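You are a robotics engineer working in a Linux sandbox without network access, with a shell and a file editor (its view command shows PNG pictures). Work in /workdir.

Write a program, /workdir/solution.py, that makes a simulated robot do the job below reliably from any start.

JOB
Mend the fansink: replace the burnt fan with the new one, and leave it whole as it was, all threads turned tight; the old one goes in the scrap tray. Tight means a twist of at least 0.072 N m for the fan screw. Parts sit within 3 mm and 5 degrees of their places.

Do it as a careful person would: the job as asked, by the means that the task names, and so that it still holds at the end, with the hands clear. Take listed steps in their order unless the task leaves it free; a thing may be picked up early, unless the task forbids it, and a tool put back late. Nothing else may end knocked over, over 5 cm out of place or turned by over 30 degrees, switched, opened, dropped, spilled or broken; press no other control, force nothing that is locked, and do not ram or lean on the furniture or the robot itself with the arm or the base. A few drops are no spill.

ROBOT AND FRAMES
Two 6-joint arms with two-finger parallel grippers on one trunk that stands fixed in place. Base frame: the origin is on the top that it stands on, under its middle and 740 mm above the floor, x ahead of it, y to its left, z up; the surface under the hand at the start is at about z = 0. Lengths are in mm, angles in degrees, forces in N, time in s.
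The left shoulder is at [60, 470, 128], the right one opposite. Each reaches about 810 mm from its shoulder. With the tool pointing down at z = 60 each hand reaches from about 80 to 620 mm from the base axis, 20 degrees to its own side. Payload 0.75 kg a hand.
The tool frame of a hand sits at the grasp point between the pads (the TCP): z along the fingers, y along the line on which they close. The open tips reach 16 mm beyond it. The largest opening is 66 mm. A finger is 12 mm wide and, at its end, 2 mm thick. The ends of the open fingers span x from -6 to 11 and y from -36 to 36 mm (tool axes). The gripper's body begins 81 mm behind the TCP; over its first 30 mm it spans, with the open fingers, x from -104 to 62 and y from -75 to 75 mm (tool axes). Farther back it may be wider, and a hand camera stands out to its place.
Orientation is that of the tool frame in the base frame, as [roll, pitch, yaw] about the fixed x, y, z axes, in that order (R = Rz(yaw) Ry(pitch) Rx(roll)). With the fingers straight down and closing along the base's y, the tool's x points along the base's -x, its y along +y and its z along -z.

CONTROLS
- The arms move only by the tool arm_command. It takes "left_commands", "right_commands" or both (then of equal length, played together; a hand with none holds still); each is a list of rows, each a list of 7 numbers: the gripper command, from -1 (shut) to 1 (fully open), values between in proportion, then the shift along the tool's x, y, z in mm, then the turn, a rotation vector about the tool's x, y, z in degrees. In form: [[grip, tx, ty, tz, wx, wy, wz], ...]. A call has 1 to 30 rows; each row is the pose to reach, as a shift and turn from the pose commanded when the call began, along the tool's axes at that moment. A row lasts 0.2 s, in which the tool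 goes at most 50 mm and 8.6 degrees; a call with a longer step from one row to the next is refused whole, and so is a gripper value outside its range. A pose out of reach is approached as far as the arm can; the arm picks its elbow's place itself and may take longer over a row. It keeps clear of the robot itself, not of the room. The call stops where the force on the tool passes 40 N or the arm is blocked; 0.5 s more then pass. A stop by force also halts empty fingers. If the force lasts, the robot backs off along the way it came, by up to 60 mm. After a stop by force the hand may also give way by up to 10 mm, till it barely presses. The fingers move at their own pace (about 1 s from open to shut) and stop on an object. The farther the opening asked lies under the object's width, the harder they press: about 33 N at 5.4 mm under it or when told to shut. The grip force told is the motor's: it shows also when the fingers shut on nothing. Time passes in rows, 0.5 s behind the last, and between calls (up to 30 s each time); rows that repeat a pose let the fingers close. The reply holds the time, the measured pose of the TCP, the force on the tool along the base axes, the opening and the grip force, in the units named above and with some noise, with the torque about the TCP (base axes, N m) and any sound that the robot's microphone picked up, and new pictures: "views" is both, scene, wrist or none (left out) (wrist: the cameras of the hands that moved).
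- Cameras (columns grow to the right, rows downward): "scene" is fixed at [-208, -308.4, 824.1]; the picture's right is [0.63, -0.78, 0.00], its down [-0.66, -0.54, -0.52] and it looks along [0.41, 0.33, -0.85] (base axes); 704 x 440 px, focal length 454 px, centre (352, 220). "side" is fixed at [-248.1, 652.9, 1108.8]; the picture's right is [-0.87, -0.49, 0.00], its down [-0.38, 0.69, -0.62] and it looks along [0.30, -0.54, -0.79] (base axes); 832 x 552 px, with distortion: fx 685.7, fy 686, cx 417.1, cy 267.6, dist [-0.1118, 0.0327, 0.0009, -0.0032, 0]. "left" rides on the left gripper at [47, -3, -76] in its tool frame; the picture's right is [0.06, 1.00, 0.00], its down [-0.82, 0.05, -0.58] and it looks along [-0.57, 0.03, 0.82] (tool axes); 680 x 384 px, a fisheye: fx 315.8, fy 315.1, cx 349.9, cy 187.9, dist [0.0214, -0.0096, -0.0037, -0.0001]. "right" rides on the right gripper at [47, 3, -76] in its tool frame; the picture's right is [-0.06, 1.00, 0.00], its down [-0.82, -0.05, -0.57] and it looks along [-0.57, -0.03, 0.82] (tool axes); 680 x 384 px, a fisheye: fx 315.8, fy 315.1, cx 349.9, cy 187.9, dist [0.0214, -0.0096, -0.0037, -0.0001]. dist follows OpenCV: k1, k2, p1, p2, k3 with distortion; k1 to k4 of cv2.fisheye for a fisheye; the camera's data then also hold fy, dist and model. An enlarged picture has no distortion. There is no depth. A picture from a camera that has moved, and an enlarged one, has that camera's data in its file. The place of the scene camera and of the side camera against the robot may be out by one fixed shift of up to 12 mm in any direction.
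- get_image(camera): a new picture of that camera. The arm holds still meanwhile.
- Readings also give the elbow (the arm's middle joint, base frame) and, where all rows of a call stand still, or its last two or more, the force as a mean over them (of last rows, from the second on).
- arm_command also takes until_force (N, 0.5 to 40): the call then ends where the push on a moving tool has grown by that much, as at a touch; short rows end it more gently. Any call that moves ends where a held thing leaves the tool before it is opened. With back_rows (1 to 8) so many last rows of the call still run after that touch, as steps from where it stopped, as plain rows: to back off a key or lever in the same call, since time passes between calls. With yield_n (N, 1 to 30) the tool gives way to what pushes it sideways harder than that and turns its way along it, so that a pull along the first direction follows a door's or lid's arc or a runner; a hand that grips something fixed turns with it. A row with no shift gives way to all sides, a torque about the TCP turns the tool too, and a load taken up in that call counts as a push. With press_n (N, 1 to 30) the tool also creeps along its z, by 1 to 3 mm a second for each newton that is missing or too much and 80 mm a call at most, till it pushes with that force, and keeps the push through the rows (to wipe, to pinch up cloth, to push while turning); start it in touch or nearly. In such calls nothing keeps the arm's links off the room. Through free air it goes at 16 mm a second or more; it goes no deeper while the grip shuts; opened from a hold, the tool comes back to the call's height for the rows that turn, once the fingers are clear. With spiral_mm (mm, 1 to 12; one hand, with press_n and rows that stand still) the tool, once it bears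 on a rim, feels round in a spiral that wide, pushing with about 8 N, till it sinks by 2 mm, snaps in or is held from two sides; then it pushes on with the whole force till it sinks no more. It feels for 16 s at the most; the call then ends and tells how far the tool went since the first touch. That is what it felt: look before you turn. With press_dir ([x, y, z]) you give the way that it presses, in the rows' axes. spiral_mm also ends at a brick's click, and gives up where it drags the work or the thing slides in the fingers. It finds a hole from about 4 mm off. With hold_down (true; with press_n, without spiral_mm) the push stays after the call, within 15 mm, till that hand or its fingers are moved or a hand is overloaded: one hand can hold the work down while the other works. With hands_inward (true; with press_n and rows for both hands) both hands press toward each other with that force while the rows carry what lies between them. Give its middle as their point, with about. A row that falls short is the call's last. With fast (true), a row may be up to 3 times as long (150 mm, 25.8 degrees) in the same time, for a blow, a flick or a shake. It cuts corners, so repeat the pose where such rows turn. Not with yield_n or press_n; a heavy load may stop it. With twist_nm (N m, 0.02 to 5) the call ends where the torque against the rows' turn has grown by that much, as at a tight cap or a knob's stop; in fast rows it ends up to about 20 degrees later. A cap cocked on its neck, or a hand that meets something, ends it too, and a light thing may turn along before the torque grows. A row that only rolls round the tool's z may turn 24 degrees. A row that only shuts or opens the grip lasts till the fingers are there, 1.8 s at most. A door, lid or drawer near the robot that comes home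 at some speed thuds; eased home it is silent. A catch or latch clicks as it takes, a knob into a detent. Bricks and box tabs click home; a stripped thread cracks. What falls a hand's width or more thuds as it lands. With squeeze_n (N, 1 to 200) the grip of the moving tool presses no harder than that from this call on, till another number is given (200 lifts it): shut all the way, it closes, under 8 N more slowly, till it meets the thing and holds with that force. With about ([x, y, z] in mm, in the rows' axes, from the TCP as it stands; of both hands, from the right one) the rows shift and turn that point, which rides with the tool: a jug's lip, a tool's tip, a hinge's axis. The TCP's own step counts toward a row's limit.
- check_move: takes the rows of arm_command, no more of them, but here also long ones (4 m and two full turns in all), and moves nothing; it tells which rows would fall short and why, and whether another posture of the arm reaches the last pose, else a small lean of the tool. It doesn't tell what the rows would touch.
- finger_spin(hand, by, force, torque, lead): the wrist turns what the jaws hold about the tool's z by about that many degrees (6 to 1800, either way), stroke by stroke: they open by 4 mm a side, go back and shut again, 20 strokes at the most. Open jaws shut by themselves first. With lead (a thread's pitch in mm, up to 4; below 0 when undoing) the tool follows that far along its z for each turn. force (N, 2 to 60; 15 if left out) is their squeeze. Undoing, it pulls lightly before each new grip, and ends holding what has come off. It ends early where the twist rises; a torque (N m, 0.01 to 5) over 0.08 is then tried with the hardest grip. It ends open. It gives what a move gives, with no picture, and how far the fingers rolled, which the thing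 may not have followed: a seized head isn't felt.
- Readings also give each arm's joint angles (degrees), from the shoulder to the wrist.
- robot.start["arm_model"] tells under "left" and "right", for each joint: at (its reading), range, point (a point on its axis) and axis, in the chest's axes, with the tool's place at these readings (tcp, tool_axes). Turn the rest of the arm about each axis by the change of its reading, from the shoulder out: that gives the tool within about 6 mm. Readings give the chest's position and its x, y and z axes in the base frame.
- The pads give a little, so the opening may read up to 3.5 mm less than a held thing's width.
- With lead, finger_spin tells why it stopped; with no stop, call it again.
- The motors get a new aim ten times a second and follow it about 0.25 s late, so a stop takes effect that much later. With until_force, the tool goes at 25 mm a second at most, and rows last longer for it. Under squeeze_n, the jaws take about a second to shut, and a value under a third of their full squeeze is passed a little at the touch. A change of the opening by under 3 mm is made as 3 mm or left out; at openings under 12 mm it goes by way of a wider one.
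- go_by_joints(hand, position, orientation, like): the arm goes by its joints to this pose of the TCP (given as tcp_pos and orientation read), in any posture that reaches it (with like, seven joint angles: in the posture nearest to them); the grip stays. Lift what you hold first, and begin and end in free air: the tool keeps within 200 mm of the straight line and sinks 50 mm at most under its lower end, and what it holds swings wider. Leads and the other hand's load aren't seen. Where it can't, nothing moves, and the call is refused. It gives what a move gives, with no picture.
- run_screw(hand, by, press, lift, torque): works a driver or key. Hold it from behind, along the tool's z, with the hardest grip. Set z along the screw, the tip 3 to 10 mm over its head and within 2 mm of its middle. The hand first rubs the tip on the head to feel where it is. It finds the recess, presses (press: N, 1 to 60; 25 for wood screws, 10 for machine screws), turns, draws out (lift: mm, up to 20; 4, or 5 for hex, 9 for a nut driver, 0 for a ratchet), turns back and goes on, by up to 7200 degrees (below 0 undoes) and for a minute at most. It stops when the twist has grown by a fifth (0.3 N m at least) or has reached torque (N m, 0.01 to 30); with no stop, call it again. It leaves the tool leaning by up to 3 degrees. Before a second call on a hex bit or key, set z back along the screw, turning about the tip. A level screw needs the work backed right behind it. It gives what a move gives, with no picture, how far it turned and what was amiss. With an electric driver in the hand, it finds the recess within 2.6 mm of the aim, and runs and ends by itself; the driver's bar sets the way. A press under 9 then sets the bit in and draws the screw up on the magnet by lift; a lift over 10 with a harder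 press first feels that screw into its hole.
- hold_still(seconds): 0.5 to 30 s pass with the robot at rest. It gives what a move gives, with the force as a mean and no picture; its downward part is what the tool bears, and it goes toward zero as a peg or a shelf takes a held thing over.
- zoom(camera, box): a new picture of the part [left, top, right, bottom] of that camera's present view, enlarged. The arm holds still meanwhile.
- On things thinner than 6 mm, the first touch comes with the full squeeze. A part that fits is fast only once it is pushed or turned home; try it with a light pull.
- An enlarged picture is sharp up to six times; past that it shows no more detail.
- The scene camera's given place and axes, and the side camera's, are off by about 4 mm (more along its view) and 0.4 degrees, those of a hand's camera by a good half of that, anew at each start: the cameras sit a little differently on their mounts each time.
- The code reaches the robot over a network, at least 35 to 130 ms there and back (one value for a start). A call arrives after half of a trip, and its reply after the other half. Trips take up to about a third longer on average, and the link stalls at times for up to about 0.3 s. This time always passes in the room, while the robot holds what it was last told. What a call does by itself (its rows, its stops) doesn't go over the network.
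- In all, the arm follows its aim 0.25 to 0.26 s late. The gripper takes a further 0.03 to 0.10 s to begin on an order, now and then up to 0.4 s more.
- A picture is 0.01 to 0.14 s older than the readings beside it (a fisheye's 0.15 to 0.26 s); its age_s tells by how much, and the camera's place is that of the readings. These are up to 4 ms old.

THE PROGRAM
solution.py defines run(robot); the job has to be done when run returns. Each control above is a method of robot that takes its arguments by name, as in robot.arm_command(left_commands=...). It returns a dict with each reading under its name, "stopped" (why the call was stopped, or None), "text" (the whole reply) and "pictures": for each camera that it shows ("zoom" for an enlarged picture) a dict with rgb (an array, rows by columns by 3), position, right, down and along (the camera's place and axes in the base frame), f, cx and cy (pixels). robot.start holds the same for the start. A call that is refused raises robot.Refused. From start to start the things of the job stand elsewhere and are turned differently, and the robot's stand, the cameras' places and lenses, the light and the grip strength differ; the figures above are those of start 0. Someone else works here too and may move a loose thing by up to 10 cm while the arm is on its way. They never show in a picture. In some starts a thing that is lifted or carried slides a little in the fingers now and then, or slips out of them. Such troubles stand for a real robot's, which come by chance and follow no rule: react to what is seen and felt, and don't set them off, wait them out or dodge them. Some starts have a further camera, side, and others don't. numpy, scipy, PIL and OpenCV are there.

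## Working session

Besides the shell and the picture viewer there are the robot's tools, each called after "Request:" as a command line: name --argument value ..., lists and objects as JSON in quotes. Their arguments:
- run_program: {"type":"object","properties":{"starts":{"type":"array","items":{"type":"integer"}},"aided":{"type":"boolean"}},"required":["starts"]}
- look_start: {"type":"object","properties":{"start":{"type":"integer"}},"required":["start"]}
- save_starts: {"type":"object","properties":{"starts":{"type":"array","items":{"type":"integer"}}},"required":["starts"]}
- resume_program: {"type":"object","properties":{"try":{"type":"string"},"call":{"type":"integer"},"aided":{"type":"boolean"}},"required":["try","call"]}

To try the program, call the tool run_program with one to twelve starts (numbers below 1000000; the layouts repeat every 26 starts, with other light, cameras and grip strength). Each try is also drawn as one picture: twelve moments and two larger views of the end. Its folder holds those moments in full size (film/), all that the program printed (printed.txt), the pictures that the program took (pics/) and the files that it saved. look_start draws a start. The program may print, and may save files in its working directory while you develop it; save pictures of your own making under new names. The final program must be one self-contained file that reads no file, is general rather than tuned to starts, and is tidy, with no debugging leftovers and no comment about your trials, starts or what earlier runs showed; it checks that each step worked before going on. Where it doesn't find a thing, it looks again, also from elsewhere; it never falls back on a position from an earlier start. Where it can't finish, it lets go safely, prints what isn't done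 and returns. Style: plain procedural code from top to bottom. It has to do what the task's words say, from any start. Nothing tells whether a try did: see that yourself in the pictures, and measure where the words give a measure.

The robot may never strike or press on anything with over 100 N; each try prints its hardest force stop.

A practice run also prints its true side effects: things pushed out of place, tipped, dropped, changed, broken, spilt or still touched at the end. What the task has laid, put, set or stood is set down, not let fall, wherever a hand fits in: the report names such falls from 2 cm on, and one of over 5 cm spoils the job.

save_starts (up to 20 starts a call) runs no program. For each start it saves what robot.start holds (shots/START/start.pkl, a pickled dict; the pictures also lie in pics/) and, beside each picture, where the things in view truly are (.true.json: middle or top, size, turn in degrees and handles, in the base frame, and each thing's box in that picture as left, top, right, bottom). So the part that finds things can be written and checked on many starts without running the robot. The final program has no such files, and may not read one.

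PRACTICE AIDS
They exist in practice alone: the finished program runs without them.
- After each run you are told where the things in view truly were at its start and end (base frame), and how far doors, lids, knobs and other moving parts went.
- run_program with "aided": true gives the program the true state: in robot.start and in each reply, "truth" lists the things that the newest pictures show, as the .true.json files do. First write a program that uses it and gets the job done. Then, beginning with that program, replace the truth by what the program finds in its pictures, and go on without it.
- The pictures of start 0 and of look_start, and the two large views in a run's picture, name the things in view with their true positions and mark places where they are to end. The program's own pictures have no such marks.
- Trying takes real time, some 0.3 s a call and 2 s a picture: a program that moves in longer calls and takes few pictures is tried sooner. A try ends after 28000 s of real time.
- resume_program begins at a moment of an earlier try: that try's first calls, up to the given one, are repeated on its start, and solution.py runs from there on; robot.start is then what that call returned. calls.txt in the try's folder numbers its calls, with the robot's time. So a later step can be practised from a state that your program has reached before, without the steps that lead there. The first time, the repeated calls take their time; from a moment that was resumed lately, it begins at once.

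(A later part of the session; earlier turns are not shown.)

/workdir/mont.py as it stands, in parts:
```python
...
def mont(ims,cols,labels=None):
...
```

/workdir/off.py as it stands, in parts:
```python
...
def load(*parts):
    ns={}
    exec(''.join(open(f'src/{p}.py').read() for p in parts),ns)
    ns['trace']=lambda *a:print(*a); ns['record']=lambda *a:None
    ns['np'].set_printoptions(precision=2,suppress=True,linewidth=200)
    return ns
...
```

```bash
cd /workdir; ls; ls src runs; cat src/a_base.py src/b_arm.py
```

```text
ba0.py
ba1.py
crop.py
e1.py
e2.py
e3.py
kin0.py
lib0.py
mont.py
off.py
pics
runs
shots
solution.py
src
start0
t1.py
t10.py
t11.py
t2.py
t3.py
t4.py
t5.py
t6.py
t7.py
t8.py
t9.py
tab.py
vis0.py
w
runs:
003_start8
004_start8
005_start8
006_start8
007_start8
008_start1
008_start2
008_start8
009_start4

src:
a_base.py
b_arm.py
c_eye.py
d_parts.py
dev.py
import time

import cv2
import numpy as np
from scipy.spatial.transform import Rotation

inv = np.linalg.inv
norm = np.linalg.norm


class Trouble(Exception):
    """A step could not be done."""


# ---------------------------------------------------------------- poses

def frame(R=np.eye(3), p=(0, 0, 0)):
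    T = np.eye(4)
    T[:3, :3], T[:3, 3] = R, p
    return T


def turn(vector):
    return Rotation.from_rotvec(vector, degrees=True).as_matrix()


def rotvec(T):
    return Rotation.from_matrix(T[:3, :3]).as_rotvec(degrees=True)


def apply(T, points):
    return np.asarray(points, float) @ T[:3, :3].T + T[:3, 3]


def upright(x, y, z=0.0, yaw=0.0):
    return frame(turn([0, 0, yaw]), (x, y, z))


def shifted(T, by):
    return frame(T[:3, :3], T[:3, 3] + by)


def yaw_of(T):
    return float(np.degrees(np.arctan2(T[1, 0], T[0, 0])))


def tilt_of(T):
    return float(np.degrees(np.arccos(np.clip(T[2, 2], -1, 1))))


def levelled(T, z):
    return upright(T[0, 3], T[1, 3], z, yaw_of(T))


def wrap(angle, period=360.0):
    return (angle + period / 2) % period - period / 2


def gap(goal, T):
    """Shift and turn (base axes) that take the pose T to the goal."""
    return np.r_[goal[:3, 3] - T[:3, 3], rotvec(goal @ inv(T))]


# ---------------------------------------------------------------- the arms

TIP = np.array([0.0, 0.0, 16.0])       # the fingers' ends in the tool frame
OPENING = 66.0
JOINTS = [0, 1, 3, 4, 5, 6]
PLAY = np.array([0.18, 0.72, 0.28, 0.16, 0.26, 0.12])   # half of each joint's dead band


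def new_hand(robot, name):
    """All that is known of one arm: its model, its readings and its errors."""
    model = robot.start["arm_model"][name]
    chest = np.array(robot.start["chest position"], float)
    axes = np.array(model["axis"], float)[JOINTS]
    hand = {
        "robot": robot, "name": name, "grip": 1.0, "slack": np.zeros(6),
        "axes": axes / norm(axes, axis=1, keepdims=True),
        "points": np.array(model["point"], float)[JOINTS] + chest,
        "at": np.array(model["at"], float)[JOINTS],
        "range": np.array(model["range"], float)[JOINTS],
        "home": frame(nearest_rotation(np.array(model["tool_axes"]).T), model["tcp"] + chest),
        "offsets": np.zeros(6), "residue": np.zeros(6),
    }
    hand["told_mount"] = inv(hand["home"]) @ camera_pose(robot.start["pictures"][name])
    hand["mount"] = hand["told_mount"]
    take_readings(hand, robot.start)
    return hand


def nearest_rotation(M):
    U, _, V = np.linalg.svd(M)
    return U @ V


def camera_pose(picture):
    axes = np.array([picture["right"], picture["down"], picture["along"]]).T
    return frame(nearest_rotation(axes), picture["position"])


def forward(hand, q):
    """The tool's pose at the joint angles q, and its Jacobian (per degree)."""
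    T, axes, points = np.eye(4), [], []
    for axis, point, R in zip(hand["axes"], hand["points"], turn(hand["axes"] * (q - hand["at"])[:, None])):
        axes.append(T[:3, :3] @ axis)
        points.append(apply(T, point))
        T = T @ frame(R, point - R @ point)
    T = T @ hand["home"]
    return T, np.vstack([np.radians(np.cross(axes, T[:3, 3] - points)).T, np.transpose(axes)])


def joints_for(hand, T, q):
    for _ in range(20):
        here, J = forward(hand, q)
        step = np.linalg.solve(J.T @ J + 1e-4 * np.eye(6), J.T @ gap(T, here))
        q = q + step / max(1.0, np.abs(step).max() / 20)
        if np.abs(step).max() < 1e-3:
            break
    return q


def take_readings(hand, reply):
    name = hand["name"]
    R = Rotation.from_euler("xyz", reply[name + "_orientation"], degrees=True).as_matrix()
    read = frame(R, reply[name + "_tcp_pos"])
    hand["q"] = joints_for(hand, read, np.array(reply[name + "_joint angles"], float)[JOINTS])
    hand["width"] = reply[name + "_gripper_width"]
    hand["force"] = np.array(reply.get(name + "_mean force", reply[name + "_contact_force"]))
    hand["torque"] = np.array(reply[name + "_wrist_torque"])


def tool(hand, q=None):
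    """Where the tool truly is, as far as the pictures have shown."""
    T = forward(hand, (hand["q"] if q is None else q) + hand["offsets"])[0]
    return frame(turn(hand["residue"][3:]) @ T[:3, :3], T[:3, 3] + hand["residue"][:3])


def joints_to_reach(hand, goal, q):
    bare = frame(turn(-hand["residue"][3:]) @ goal[:3, :3], goal[:3, 3] - hand["residue"][:3])
    return joints_for(hand, bare, q + hand["offsets"]) - hand["offsets"]


def anchor(hand, q, true_tool, learn=True):
    """Take in a measured pose of the tool at the readings q."""
    if learn:
        T, J = forward(hand, q + hand["offsets"])
        weight = np.array([0.3, 0.3, 0.3, 3.0, 3.0, 3.0])[:, None]
        A = J * weight
        hand["offsets"] = hand["offsets"] + np.linalg.solve(
            A.T @ A + np.diag([1.0, 1.0, 1.0, 0.3, 0.3, 0.3]), A.T @ (gap(true_tool, T) * weight[:, 0]))
    hand["residue"] = gap(true_tool, forward(hand, q + hand["offsets"])[0])


def pointing_down(tip, facing):
    """The tool's pose with the fingers' ends at tip and the camera on the side `facing`."""
    return frame(turn([0, 0, facing]) @ np.diag([1.0, -1.0, -1.0]), tip) @ frame(p=-TIP)


def tip_of(hand):
    return apply(tool(hand), TIP)


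def path_to(hand, goal, step, q):
    """Joint angles along the straight way to the goal, with the wrist's roll kept in range."""
    start = tool(hand, q)
    for extra in (0, -360, 360):
        relative = inv(start) @ goal
        roll = np.degrees(np.arctan2(relative[1, 0] - relative[0, 1], relative[0, 0] + relative[1, 1]))
        lean = rotvec(relative[:3, :3] @ turn([0, 0, -roll]))
        roll += extra
        if abs(roll) > 350:
            continue
        shift = goal[:3, 3] - start[:3, 3]
        count = int(max(1, np.ceil(max(norm(shift) / step, np.hypot(roll, norm(lean)) / 7.0))))
        path = [q]
        for share in np.arange(1, count + 1) / count:
            R = start[:3, :3] @ turn(lean * share) @ turn([0, 0, roll * share])
            path.append(joints_to_reach(hand, frame(R, start[:3, 3] + shift * share), path[-1]))
        if abs(path[-1][5]) < hand["range"][5, 1] - 2:
            return path[1:]
    raise Trouble("the wrist cannot turn that far")


def command(hand, rows, **options):
    reply = hand["robot"].arm_command(**{hand["name"] + "_commands": rows}, **options)
    take_readings(hand, reply)
    return reply


def follow(hand, path, **options):
    """Run through joint angles, aiming past each joint's dead band. Gives why it stopped, or None."""
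    for first in range(0, len(path), 30):
        part, before = path[first:first + 30], hand["q"]
        aimed = inv(forward(hand, before + hand["slack"])[0])
        rows, slack, last = [], hand["slack"], before
        for q in part:
            slack = np.clip(slack + PLAY * (q - last) / 0.06, -PLAY, PLAY) if len(path) > 1 \
                else PLAY * np.tanh((q - last) / 0.1)
            T, last = aimed @ forward(hand, q + slack)[0], q
            rows.append([hand["grip"], *map(float, T[:3, 3]), *map(float, rotvec(T))])
        reply = command(hand, rows, **options)
        moved, slack = hand["q"] - before, slack + part[-1] - hand["q"]
        trust = 0.4 * np.clip((np.abs(moved) - 0.08) / 0.1, 0, 1)
        sliding = PLAY * np.sign(moved if len(part) < 3 else hand["q"] - part[-3])
        hand["slack"] = np.clip(slack + trust * (sliding - slack), -PLAY - 0.12, PLAY + 0.12)
        if reply["stopped"]:
            hand["slack"] = np.zeros(6)
            return reply["stopped"]
    return None


def move(hand, *goals, step=35.0, **options):
    path = [hand["q"]]
    for goal in goals:
        path += path_to(hand, goal, step, path[-1])
    return follow(hand, path[1:], **options)


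def settle(hand, goal, point=TIP, across=0.5, height=0.6, angle=0.8, tries=20):
    """Nudge the arm until a point that rides with the tool is at its place."""
    for attempt in range(tries):
        T = tool(hand)
        miss, lean = apply(goal, point) - apply(T, point), rotvec(goal @ inv(T))
        ease = 1 + attempt / tries
        trace("  settle", hand["name"], attempt, miss, lean, hand["slack"])
        if norm(miss[:2]) < across * ease and abs(miss[2]) < height * ease and norm(lean) < angle * ease:
            return True
        if norm(miss) > 4 or norm(lean) > 3:
            move(hand, goal, step=10)
            continue
        J = forward(hand, hand["q"] + hand["offsets"])[1]
        J[:3] += np.radians(np.cross(J[3:].T, T[:3, :3] @ point)).T
        weight = 1 / np.array([across, across, height, angle, angle, angle])
        A = J * weight[:, None]
        nudge = np.linalg.solve(A.T @ A + np.diag([2.0, 20.0, 2.0, 1.0, 1.0, 0.3]), A.T @ (np.r_[miss, lean] * weight))
        follow(hand, [hand["q"] + 0.85 * nudge])
    return False


def set_fingers(hand, width, **options):
    hand["grip"] = float(np.clip(2 * width / OPENING - 1, -1, 1))
    command(hand, [[hand["grip"], 0, 0, 0, 0, 0, 0]] * 2, **options)
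```

```bash
cd /workdir; cat src/c_eye.py src/d_parts.py src/dev.py off.py
```

```text
# ---------------------------------------------------------------- pictures and edge fitting

GREY, YELLOW, RED, BLUE = range(4)
CHANNELS = np.array([[1 / 3, 1 / 3, 1 / 3], [0.5, 0.5, -1], [1, -0.5, -0.5], [-0.7, -0.3, 1]], np.float32)
NEAR_BOX = [165, 0, 535, 200]
WIDE_BOX = [90, 0, 610, 200]


def prepared(picture):
    channels = cv2.GaussianBlur(picture["rgb"].astype(np.float32) @ CHANNELS.T, (0, 0), 0.8)
    return {"rgb": picture["rgb"], "channels": channels, "f": picture["f"], "mask": None,
            "centre": np.array([picture["cx"], picture["cy"]]) - 0.5, "told": camera_pose(picture)}


def look(hand, box=NEAR_BOX):
    """An enlarged picture from the hand's camera, with the readings that belong to it."""
    time.sleep(0.3)
    view = prepared(hand["robot"].zoom(camera=hand["name"], box=box)["pictures"]["zoom"])
    view["q"] = hand["q"] = joints_for(hand, view["told"] @ inv(hand["told_mount"]), hand["q"])
    view["mask"] = finger_mask(view, hand)
    record(hand, view)
    return view


def eye(hand, view):
    return tool(hand, view["q"]) @ hand["mount"]


def pixels(view, Q):
    return view["centre"] + view["f"] * Q[..., :2] / np.maximum(Q[..., 2:], 1e-3)


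def sample(image, uv):
    uv = uv.astype(np.float32)
    return cv2.remap(image, uv[..., 0], uv[..., 1], cv2.INTER_LINEAR, borderMode=cv2.BORDER_REPLICATE)


# An edge model is an array of rows: point, tangent, channel and sign. Seen from
# above, the side left of the tangent is the brighter one if the sign is 1, the
# darker one if it is -1, and either if it is 0.

def line(a, b, channel, sign, step=2.0, trim=1.0):
    a, b = np.array(a, float), np.array(b, float)
    length = norm(b - a)
    along = np.linspace(trim, length - trim, max(2, int((length - 2 * trim) / step) + 1))
    tangent = (b - a) / length
    return np.c_[a + along[:, None] * tangent, np.tile([*tangent, channel, sign], (len(along), 1))]


def circle(x, y, z, radius, channel, sign, count=12):
    a = (np.arange(count) + 0.5) * 2 * np.pi / count
    ones = np.ones(count)
    return np.c_[x + radius * np.cos(a), y + radius * np.sin(a), z * ones,
                 -np.sin(a), np.cos(a), 0 * ones, channel * ones, sign * ones]


def sides(half_x, half_y, at):
    """The four sides of a box, anticlockwise, and whether each faces the point `at`."""
    corners = [(half_x, -half_y), (half_x, half_y), (-half_x, half_y), (-half_x, -half_y)]
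    facing = (at[0] > half_x, at[1] > half_y, at[0] < -half_x, at[1] < -half_y)
    return [(corners[k], corners[(k + 1) % 4], facing[k]) for k in range(4)]


def outline(half_x, half_y, bottom, top, at, channel, sign, step=2.0, trim=2.0):
    return np.vstack([line((*a, bottom if facing else top), (*b, bottom if facing else top), channel, sign, step, trim)
                      for a, b, facing in sides(half_x, half_y, at)])


def placed(T, edges):
    return np.c_[apply(T, edges[:, :3]), edges[:, 3:6] @ T[:3, :3].T, edges[:, 6:]]


def unhidden(edges, at, low, high, T=np.eye(4)):
    """The edges that a box (from low to high in the frame T) doesn't hide from the point `at`."""
    at = apply(inv(T), at)
    ray = apply(inv(T), edges[:, :3]) - at
    ray[np.abs(ray) < 1e-9] = 1e-9
    a, b = (np.array(low) - at) / ray, (np.array(high) - at) / ray
    enters, leaves = np.minimum(a, b).max(1), np.maximum(a, b).min(1)
    return edges[(enters > leaves) | (leaves < 0) | (enters > 1 - 0.3 / norm(ray, axis=1))]


def in_sight(view, Q):
    uv = pixels(view, Q)
    rows, columns = view["rgb"].shape[:2]
    inside = (Q[..., 2] > 5) & (uv > 3).all(-1) & (uv < [columns - 4, rows - 4]).all(-1)
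    if view["mask"] is None:
        return inside
    at = np.clip(uv, 0, [columns - 1, rows - 1]).astype(int)
    return inside & (view["mask"][at[..., 1], at[..., 0]] == 0)


def nearest_edges(view, T, edges, reach):
    """For each model point, the best step in the picture along its normal: place, normal and strength."""
    Q = apply(T, edges[:, :3])
    uv = pixels(view, Q)
    tangent = pixels(view, Q + 0.05 * edges[:, 3:6] @ T[:3, :3].T) - uv
    tangent /= norm(tangent, axis=1, keepdims=True) + 1e-12
    normal = np.c_[-tangent[:, 1], tangent[:, 0]]
    s, each = np.arange(-reach - 1.5, reach + 1.51, 0.5), np.arange(len(edges))
    across = uv[:, None] + s[None, :, None] * normal[:, None]
    profile = sum(sample(view["channels"], across + k * tangent[:, None]) for k in (-1, 0, 1))
    profile = profile[each, :, edges[:, 6].astype(int)] / 3
    step, s = profile[:, :-4] - profile[:, 4:], s[2:-2]
    step = np.where(edges[:, 7:] == 0, np.abs(step), step * edges[:, 7:])
    peak = (step[:, 1:-1] >= step[:, :-2]) & (step[:, 1:-1] > step[:, 2:])
    merit = peak * np.sqrt(np.maximum(step[:, 1:-1], 0)) * np.exp(-0.5 * (s[1:-1] / (0.8 * reach)) ** 2)
    k = merit.argmax(1) + 1
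    a, b, c = step[each, k - 1], step[each, k], step[each, k + 1]
    offset = s[k] + np.clip(0.25 * (a - c) / np.minimum(a - 2 * b + c, -1e-6), -0.5, 0.5)
    return uv + offset[:, None] * normal, normal, np.where(peak[each, k - 1], b, 0)


def fit(view, T, model, reaches=(8, 5, 3, 2, 2), stiffness=(0.01,) * 3 + (1.0,) * 3, weak=4.0):
    """Refine the pose T of a model in the camera's frame. Gives the pose and the share of edges found."""
    start, share = T, 0.0
    hold = np.array(stiffness, float)
    for reach in reaches:
        edges = model(inv(T)[:3, 3])
        edges = edges[in_sight(view, apply(T, edges[:, :3]))]
        if len(edges) < 20:
            return T, 0.0
        found, normal, strength = nearest_edges(view, T, edges, reach)
        sure = np.clip(strength / (3 * weak), 0, 1) * (strength > weak)
        for scale in (0.5, 0.5, 0.25, 0.25, 0.25):
            Q = apply(T, edges[:, :3])
            miss = ((found - pixels(view, Q)) * normal).sum(1)
            G = (np.c_[normal, -(normal * Q[:, :2]).sum(1) / Q[:, 2]] * view["f"] / Q[:, 2:]) @ T[:3, :3]
            J = np.c_[G, np.radians(np.cross(edges[:, :3], G))]
            w = sure / (1 + (miss / (reach * scale)) ** 2) ** 2
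            away = inv(start) @ T
            d = np.linalg.solve(J.T @ (J * w[:, None]) + np.diag(hold),
                                J.T @ (w * miss) - hold * np.r_[away[:3, 3], rotvec(away)])
            T = T @ frame(turn(d[3:]), d[:3])
        share = float(np.mean((sure > 0) & (np.abs(miss) < 1.0)))
    view["last_fit"] = (T, edges, (sure > 0) & (np.abs(miss) < 1.0))
    return T, share


def from_above(view, camera, z, centre, span, cell):
    """The picture laid onto the plane at height z (rows along x, columns along y), and what of it is in sight."""
    steps = np.arange(-int(span / cell), int(span / cell) + 1) * cell
    X, Y = np.meshgrid(centre[0] + steps, centre[1] + steps, indexing="ij")
    Q = apply(inv(camera), np.dstack([X, Y, np.full_like(X, z)]))
    return sample(view["channels"], pixels(view, Q)), in_sight(view, Q), X, Y


def sweep(view, camera, edges, z, centre, span, yaws, cell=1.0, keep=3, soft=3.0):
    """The likeliest places (x, y, yaw) of a flat edge model on the plane at height z."""
    size = int(norm(edges[:, :2], axis=1).max() / cell) + 2
    flat, seen, X, Y = from_above(view, camera, z, centre, span + size * cell, cell)
    flat, slopes = cv2.GaussianBlur(flat, (0, 0), 1.3), {}
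    for channel in np.unique(edges[:, 6]).astype(int):
        g = np.dstack(np.gradient(flat[..., channel])) * seen[..., None]
        slopes[channel] = (g / (norm(g, axis=2, keepdims=True) + soft)).astype(np.float32)
    scores = []
    for yaw in yaws:
        turned, score = placed(upright(0, 0, 0, yaw), edges), 0
        at = np.round(turned[:, :2] / cell).astype(int) + size
        brighter = np.c_[-turned[:, 4], turned[:, 3]] * turned[:, 7:]
        for channel, slope in slopes.items():
            kernel, own = np.zeros((2 * size + 1, 2 * size + 1, 2), np.float32), edges[:, 6] == channel
            np.add.at(kernel, (at[own, 0], at[own, 1]), brighter[own])
            score = score + cv2.matchTemplate(slope, kernel, cv2.TM_CCORR)
        scores.append(score)
    scores, places = np.array(scores), []
    for _ in range(keep):
        k, i, j = np.unravel_index(scores.argmax(), scores.shape)
        places.append((X[i + size, j + size], Y[i + size, j + size], yaws[k]))
        scores[max(0, k - 2):k + 3, max(0, i - 6):i + 7, max(0, j - 6):j + 7] = -np.inf
    return places


# ---------------------------------------------------------------- the fingers in their camera

def finger_corners(width, side):
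    """A finger's outline: far up its outer edge, round its end, far up its inner edge."""
    points = np.array([(13.4, 18.3, -14.0), (7.6, 4.4, 16.0), (8.4, 0.0, 16.0), (-1.3, 0.0, 16.0), (-16.7, 4.3, -24.0)])
    return (points + [0, width / 2, 0]) * [1, side, 1]


def finger_edges(width):
    edges = []
    for side in (-1, 1):
        corners = finger_corners(width, side)
        for a, b in ((0, 1), (2, 3), (3, 4)):
            edges.append(line(corners[a], corners[b], GREY, 0, 0.6 if a == 2 else 1.5, 1.2))
    return np.vstack(edges)


def finger_mask(view, hand):
    mask = np.zeros(view["rgb"].shape[:2], np.uint8)
    for side in (-1, 1):
        uv = pixels(view, apply(inv(hand["mount"]), finger_corners(hand["width"], side)))
        uv = np.vstack([[uv[0, 0] + side * 900, 2000], uv[0] + [side * 900, -30], uv, [uv[-1, 0], 2000]])
        cv2.fillPoly(mask, [np.round(uv).astype(np.int32)], 1)
    return cv2.dilate(mask, np.ones((9, 9), np.uint8))


def calibrate_mount(hand, view):
    """Find the camera's place on the hand from the open fingers' outlines."""
    edges, bare = finger_edges(hand["width"]), dict(view, mask=None)
    fits = [fit(bare, inv(hand["told_mount"]) @ frame(p=(x, y, 0)), lambda at: edges,
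                (20, 12, 7, 4, 2, 2), (0.01,) * 3 + (30.0,) * 3) for x in (-4, 0, 4) for y in (-3, 3)]
    T, share = max(fits, key=lambda f: f[1])
    trace("mount", hand["name"], share, inv(T)[:3, 3], gap(inv(T), hand["told_mount"]))
    if share > 0.7:
        hand["mount"] = inv(T)
    return share > 0.7


# ---------------------------------------------------------------- the parts (mm, z up from each one's underside)

HALF = 30.0                            # half the width of a fan and of the guard
HOLE = 24.5                            # their holes, from the middle lines
SINK_TOP, FAN_HEIGHT, GUARD_HEIGHT = 38.0, 25.0, 7.0
FAN_TOP = SINK_TOP + FAN_HEIGHT
GUARD_TOP = FAN_TOP + GUARD_HEIGHT
ABOVE = np.array([0.0, 0.0, 1000.0])


def plate_edges(at):
    edges = [outline(56.05, 72.1, 0, 7.05, at, YELLOW, 1, 3)]
    for x, y in ((49.15, 65.2), (49.15, -65.2), (-49.15, 65.2), (-49.15, -65.2)):
        edges += [circle(x, y, 9.4, 1.3, GREY, -1, 8), circle(x, y, 9.4, 3.4, YELLOW, -1, 10)]
    edges = unhidden(np.vstack(edges), at, (-39, -51, 0), (39, 51, 22))
    return unhidden(edges, at, (-34, -46, 0), (34, 46, SINK_TOP))


def fin_edges():
    edges = []
    for y in np.outer([-1, 1], 44.55 - 2.97 * np.arange(4)).ravel():
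        edges += [line((-33, y - 0.55, SINK_TOP), (33, y - 0.55, SINK_TOP), GREY, 1, 6, 2),
                  line((33, y + 0.55, SINK_TOP), (-33, y + 0.55, SINK_TOP), GREY, 1, 6, 2)]
    return np.vstack(edges)


def guard_edges(at, ground=1):
    """The guard; ground is 1 over something darker than itself and -1 over something brighter."""
    top = GUARD_HEIGHT
    edges = [line((*a, top), (*b, top), GREY, 0 if facing else -1, 2.5, 2) for a, b, facing in sides(HALF, HALF, at)]
    edges.append(circle(0, 0, top, 27.85, GREY, -ground, 40))
    for radius in (7, 14, 21):
        edges += [circle(0, 0, top - 0.1, radius - 0.62, GREY, -ground, radius + 5),
                  circle(0, 0, top - 0.1, radius + 0.62, GREY, ground, radius + 5)]
    return np.vstack(edges)


import pickle
np.set_printoptions(precision=2, suppress=True, linewidth=200)
DEV = {"log": open("log.txt", "w"), "n": 0}


def trace(*a):
    print(*[round(x, 2) if isinstance(x, float) else x for x in a], file=DEV["log"], flush=True)


def record(hand, view):
    DEV["n"] += 1
    trace("look", DEV["n"], hand["name"], "tip", tip_of(hand), "facing", yaw_of(tool(hand)), "w", hand["width"])
    keep = {k: v for k, v in view.items() if k not in ("channels", "mask", "rgb")}
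    keep["png"] = cv2.imencode(".png", view["rgb"][..., ::-1])[1]
    pickle.dump((keep, {k: v for k, v in hand.items() if k != "robot"}), open("v%03d.pkl" % DEV["n"], "wb"))


def brief(reply, hand):
    trace(hand["name"], "t", reply.get("time"), "tip", tip_of(hand), "facing", yaw_of(tool(hand)), "w", hand["width"], "F", hand["force"], "T", hand["torque"], "stopped", reply["stopped"])
    trace("   |", [l for l in reply["text"].split("\n") if not l.startswith(("left", "right", "chest", "time"))])
    for t in reply.get("truth", []):
        if t["name"] in ("fan screw", "finger guard", "burnt fan", "new fan", "server heat sink"):
            trace("   truth", t["name"], t["centre"], t["yaw"], t["tilt"])


def spy(robot, point, r=25, cam="side"):
    c = robot.start["pictures"].get(cam) if "pictures" in robot.start else None
    d = np.array(point, float) - c["position"]
    u, v = c["cx"] + c["f"] * (d @ c["right"]) / (d @ c["along"]), c["cy"] + c["f"] * (d @ c["down"]) / (d @ c["along"])
    r = r * c["f"] / (d @ c["along"])
    H, W = c["rgb"].shape[:2]
    reply = robot.zoom(camera=cam, box=[int(max(0, u - 1.5 * r)), int(max(0, v - r)), int(min(W, u + 1.5 * r)), int(min(H, v + r))])
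    for t in reply.get("truth", []):
        if t["name"] in ("fan screw", "finger guard", "burnt fan", "new fan", "server heat sink"):
            trace("   truth", t["name"], t["centre"], t["yaw"], t["tilt"])

import pickle,glob,os,sys
def load(*parts):
    ns={}
    exec(''.join(open(f'src/{p}.py').read() for p in parts),ns)
    ns['trace']=lambda *a:print(*a); ns['record']=lambda *a:None
    ns['np'].set_printoptions(precision=2,suppress=True,linewidth=200)
    return ns
globals().update(load(*[os.path.basename(f)[:-3] for f in sorted(glob.glob('src/[a-z]_*.py'))]))
def loadview(run,n):
    v,hand=pickle.load(open(f'{run}/v{n:03d}.pkl','rb'))
    v['rgb']=cv2.imdecode(v.pop('png'),1)[...,::-1].copy()
    v['channels']=cv2.GaussianBlur(v['rgb'].astype(np.float32)@CHANNELS.T,(0,0),.8);v['mask']=finger_mask(v,hand)
    return v,hand
def draw(v,s=1.5,fits=None):
    im=cv2.resize(v['rgb'][...,::-1],None,fx=s,fy=s,interpolation=cv2.INTER_CUBIC)
    for T,E,good in fits or [v['last_fit']]:
        for u,g in zip(pixels(v,apply(T,E[:,:3])),good):
            cv2.circle(im,tuple(np.round(((u+.5)*s-.5)*16).astype(int).tolist()),20,(0,220,0) if g else (0,0,255),-1,cv2.LINE_AA,4)
    return im
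```

```bash
cd /workdir; cat solution.py | tail -60; ls runs/009_start4 runs/008_start1; cat t11.py | head -80
```

```text
S={}
def rpy(o): return Rot.from_euler('xyz',o,degrees=True).as_matrix()
def rv(R): return Rot.from_matrix(R).as_rotvec(degrees=True)
def mat(v): return Rot.from_rotvec(v,degrees=True).as_matrix()
def down(yaw): return rpy([180,0,yaw])
def note(r):
    for k,v in r.items():
        if k.startswith('left_') or k.startswith('right_') or k=='time': S[k]=v
    S['last']=r
    return r
def pose(h): return np.array(S[h+'_tcp_pos'],float), rpy(S[h+'_orientation'])
def init(robot):
    S['robot']=robot; note(robot.start); S['grip']={'left':1,'right':1}; S['log']=[]
def rows(h,dp,dR,grip=None,step=40,turn=7,hold=0):
    p,R=pose(h)
    t=R.T@np.array(dp,float); w=R.T@rv(dR)
    n=int(max(1,np.ceil(np.linalg.norm(t)/step),np.ceil(np.linalg.norm(w)/turn)))
    if grip is not None: S['grip'][h]=grip
    g=S['grip'][h]
    out=[[g,*(t*k/n),*(w*k/n)] for k in range(1,n+1)]
    return [list(map(float,r)) for r in out+[out[-1]]*hold]
def rel(h,dp,dR=np.eye(3),grip=None,step=40,turn=7,hold=0,**kw):
    r=note(S['robot'].arm_command(**{h+'_commands':rows(h,dp,dR,grip,step,turn,hold)},**kw))
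    if r['stopped']: print('STOP',r['stopped'])
    return r
def go(h,P,Rt=None,**kw):
    p,R=pose(h)
    return rel(h,np.array(P,float)-p,np.eye(3) if Rt is None else Rt@R.T,**kw)
def show(h,tag=''):
    print(tag,h,'t',S['time'],S[h+'_tcp_pos'],S[h+'_orientation'],'F',S[h+'_contact_force'],'T',S[h+'_wrist_torque'],'w',S[h+'_gripper_width'],S[h+'_gripper_force'],'q',S[h+'_joint angles'])
def snap(cam,box=None,tag=''):
    r=S['robot'].zoom(camera=cam,box=box) if box else S['robot'].get_image(camera=cam)
    c=r['pictures']['zoom' if box else cam]
    S['log'].append(dict(tag=tag,cam=cam,box=box,pic=c,state={k:v for k,v in S.items() if k.startswith('left_') or k.startswith('right_')}))
    return c
def dump(name): pickle.dump(S['log'],open(name,'wb'))
def jac(h,q=None):
    m=S['robot'].start['arm_model'][h]; q=S[h+'_joint angles'] if q is None else q
    R=np.eye(3);t=np.zeros(3);ax=[];pt=[]
    for j in (0,1,3,4,5,6):
        a=np.array(m['axis'][j]);a=a/np.linalg.norm(a);p=np.array(m['point'][j])
        ax.append(R@a);pt.append(R@p+t)
        Q=mat(a*(q[j]-m['at'][j]));t=t+R@(p-Q@p);R=R@Q
    tcp=R@np.array(m['tcp'])+t
    return np.array([np.r_[np.radians(np.cross(a,tcp-p)),a] for a,p in zip(ax,pt)]).T
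def run(robot):
    init(robot);log=[]
    for h in('left','right'):
        p,R=pose(h); go(h,[p[0],p[1],335])
    go('left',[120,250,300],down(180))
    go('right',[120,-200,340],down(180))
    h='right'
    go(h,[110,0,130],down(180),hold=2)
    J=jac(h);R0=pose(h)[1];p=np.zeros(3);R=R0.copy();q=np.zeros(6)
    for st in ([-1.5,1.5]+[.03]*35+[-1.05])*2+[-1.5,1.5]+[.35]*3+[-1.05]:
        q=q+st;d=J@q;p2=d[:3];R2=mat(d[3:])@R0
        row=[1.,*map(float,R.T@(p2-p)),*map(float,rv(R.T@R2))];p,R=p2,R2
        note(robot.arm_command(right_commands=[row]))
        log.append((st*np.ones(6),J,dict((k,v) for k,v in S.items() if k.startswith(h) or k=='time')))
    pickle.dump((log,robot.start['arm_model']),open('e3.pkl','wb'))
runs/008_start1:
calls.txt
e3.pkl
film
film.png
pics
printed.txt
solution.py

runs/009_start4:
calls.txt
e3.pkl
film
film.png
pics
printed.txt
solution.py
from off import *
L=pickle.load(open('runs/007_start8/e2.pkl','rb'))
class R: start=pickle.load(open('shots/8/start.pkl','rb'))
H={h:new_hand(R,h) for h in('left','right')}
for k in (0,1,4,6,8,26,31,35,36,37,38):
    h=H[L[k]['cam']];v=prepared(L[k]['pic']);calibrate_mount(h,v)
```

View /workdir/start0/pics/000_scene.png

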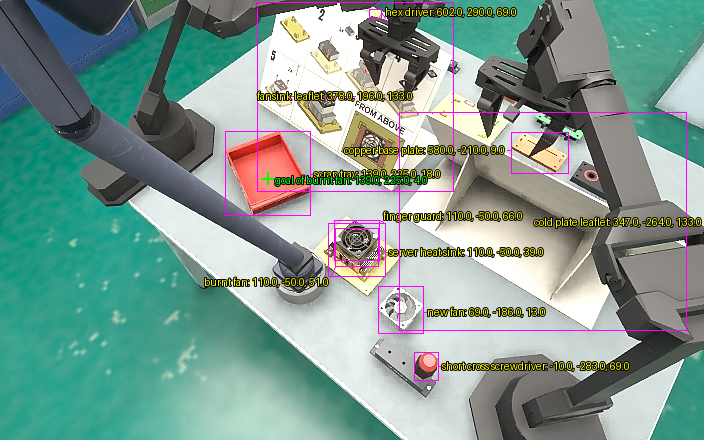

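```bash
cd /workdir; cat mont.py; cat > t12.py <<'E'
import pickle,mont,cv2
L=pickle.load(open('runs/007_start8/e2.pkl','rb'))
ks=[0,1,2,8,26,29]
ims=[L[k]['pic']['rgb'][...,::-1].copy() for k in ks]
cv2.imwrite('w/a.png',mont.mont(ims,3,[f"{k} {L[k]['tag']}" for k in ks]))
for k,l in enumerate(L):
    h=l['cam']; print(k,l['tag'],h,l['box'],l['state'].get(h+'_tcp_pos'),l['state'].get(h+'_orientation'))
E
python3 t12.py; ls pics w | head -80
```

```text
import cv2,numpy as np,sys
def mont(ims,cols,labels=None):
    h=max(i.shape[0] for i in ims); w=max(i.shape[1] for i in ims)
    rows=(len(ims)+cols-1)//cols
    out=np.zeros((rows*h,cols*w,3),np.uint8)
    for k,i in enumerate(ims):
        i=i.copy()
        if i.ndim==2: i=cv2.cvtColor(i,cv2.COLOR_GRAY2BGR)
        if labels: cv2.putText(i,str(labels[k]),(5,20),0,0.6,(0,255,255),2)
        out[k//cols*h:k//cols*h+i.shape[0],k%cols*w:k%cols*w+i.shape[1]]=i
    return out
if __name__=='__main__':
    out=sys.argv[1]; cols=int(sys.argv[2]); fs=sys.argv[3:]
    cv2.imwrite(out,mont([cv2.imread(f) for f in fs],cols,[f[-28:] for f in fs]))
0 survey right [60, 0, 640, 200] [119.2, -199.4, 337.1] [-179.6, 0.3, -179.7]
1 survey left [60, 0, 640, 200] [122.6, 247.0, 299.3] [179.7, 0.2, 179.9]
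2 yaw right [170, 0, 530, 200] [110.8, 5.3, 118.5] [179.4, -0.8, 120.0]
3 yaw right [170, 0, 530, 200] [110.1, 0.6, 112.2] [179.9, 0.0, 149.3]
4 yaw right [170, 0, 530, 200] [109.3, -0.6, 112.0] [-179.8, -0.2, -179.8]
5 yaw right [170, 0, 530, 200] [110.1, -1.9, 112.2] [-179.6, -0.4, -135.3]
6 yaw right [170, 0, 530, 200] [110.0, -0.7, 113.7] [180.0, -0.4, -89.7]
7 yaw right [170, 0, 530, 200] [109.9, -0.3, 114.1] [179.8, -0.2, -44.7]
8 yaw right [170, 0, 530, 200] [109.7, 0.9, 114.8] [-179.9, 0.1, 0.0]
9 yaw right [170, 0, 530, 200] [110.0, 1.1, 115.2] [-179.9, -0.1, 45.1]
10 tilt right [170, 0, 530, 260] [109.5, -49.5, 111.9] [149.7, -0.2, 179.7]
11 tilt right [170, 0, 530, 260] [71.4, -14.3, 129.4] [172.6, 19.6, 178.6]
12 tilt right [170, 0, 530, 260] [140.4, 1.5, 128.3] [180.0, -19.9, 179.9]
13 hys right [170, 0, 530, 200] [108.6, 1.3, 107.1] [-179.1, -0.2, -179.9]
14 hys right [170, 0, 530, 200] [115.5, 0.6, 107.0] [-179.2, -0.2, 179.9]
15 hys right [170, 0, 530, 200] [109.6, 0.6, 106.0] [-179.1, -0.2, 180.0]
16 hys right [170, 0, 530, 200] [102.5, 1.3, 105.9] [-179.2, -0.2, 180.0]
17 hys right [170, 0, 530, 200] [107.5, 0.6, 105.9] [-179.2, -0.2, 179.9]
18 hys right [170, 0, 530, 200] [108.4, 8.9, 114.5] [180.0, -0.1, 179.9]
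19 hys right [170, 0, 530, 200] [107.6, 1.2, 105.7] [-179.0, -0.2, 180.0]
20 hys right [170, 0, 530, 200] [107.8, -7.8, 106.0] [-179.1, -0.2, 180.0]
21 hys right [170, 0, 530, 200] [108.7, 0.0, 113.3] [180.0, -0.1, 180.0]
22 hys right [170, 0, 530, 200] [108.6, -0.3, 121.4] [-179.5, -0.1, -180.0]
23 hys right [170, 0, 530, 200] [109.1, 1.7, 115.7] [179.7, 0.0, -180.0]
24 hys right [170, 0, 530, 200] [108.9, 1.7, 110.3] [179.4, 0.0, -180.0]
25 hys right [170, 0, 530, 200] [108.6, -1.4, 110.8] [-179.7, -0.1, 180.0]
26 fan right [170, 0, 530, 200] [100.9, -153.3, 118.5] [180.0, 0.1, -180.0]
27 fan right [170, 0, 530, 200] [91.8, -158.7, 61.1] [178.9, 0.3, 180.0]
28 fan right [170, 0, 530, 200] [90.8, -160.6, 54.2] [180.0, 0.1, -120.3]
29 stand right [170, 0, 530, 200] [-9.7, -186.6, 175.2] [179.3, 0.0, 179.7]
30 stand right [170, 0, 530, 200] [-7.7, -182.5, 169.7] [179.6, -0.5, 108.5]
31 finger right [170, 0, 530, 200] [100.8, -262.4, 82.8] [179.6, 0.0, 180.0]
32 finger right [170, 0, 530, 200] [100.8, -262.3, 82.1] [179.5, 0.0, 180.0]
33 finger right [170, 0, 530, 200] [100.7, -262.5, 81.8] [179.6, 0.0, 180.0]
34 finger right [170, 0, 530, 200] [100.7, -262.8, 81.6] [179.6, 0.0, 180.0]
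35 yaw left [170, 0, 530, 200] [111.4, -4.9, 121.0] [-179.2, 0.1, -179.7]
36 yaw left [170, 0, 530, 200] [107.9, -1.1, 113.4] [-180.0, -0.1, 89.9]
37 yaw left [170, 0, 530, 200] [108.0, 0.6, 110.5] [-179.6, 0.0, 0.0]
38 tray left [170, 0, 530, 200] [45.8, 201.6, 150.0] [-179.0, 0.3, -179.5]
pics:

w:
T0.pkl
T1.pkl
a.png
c.png
m1.png
m2.png
```

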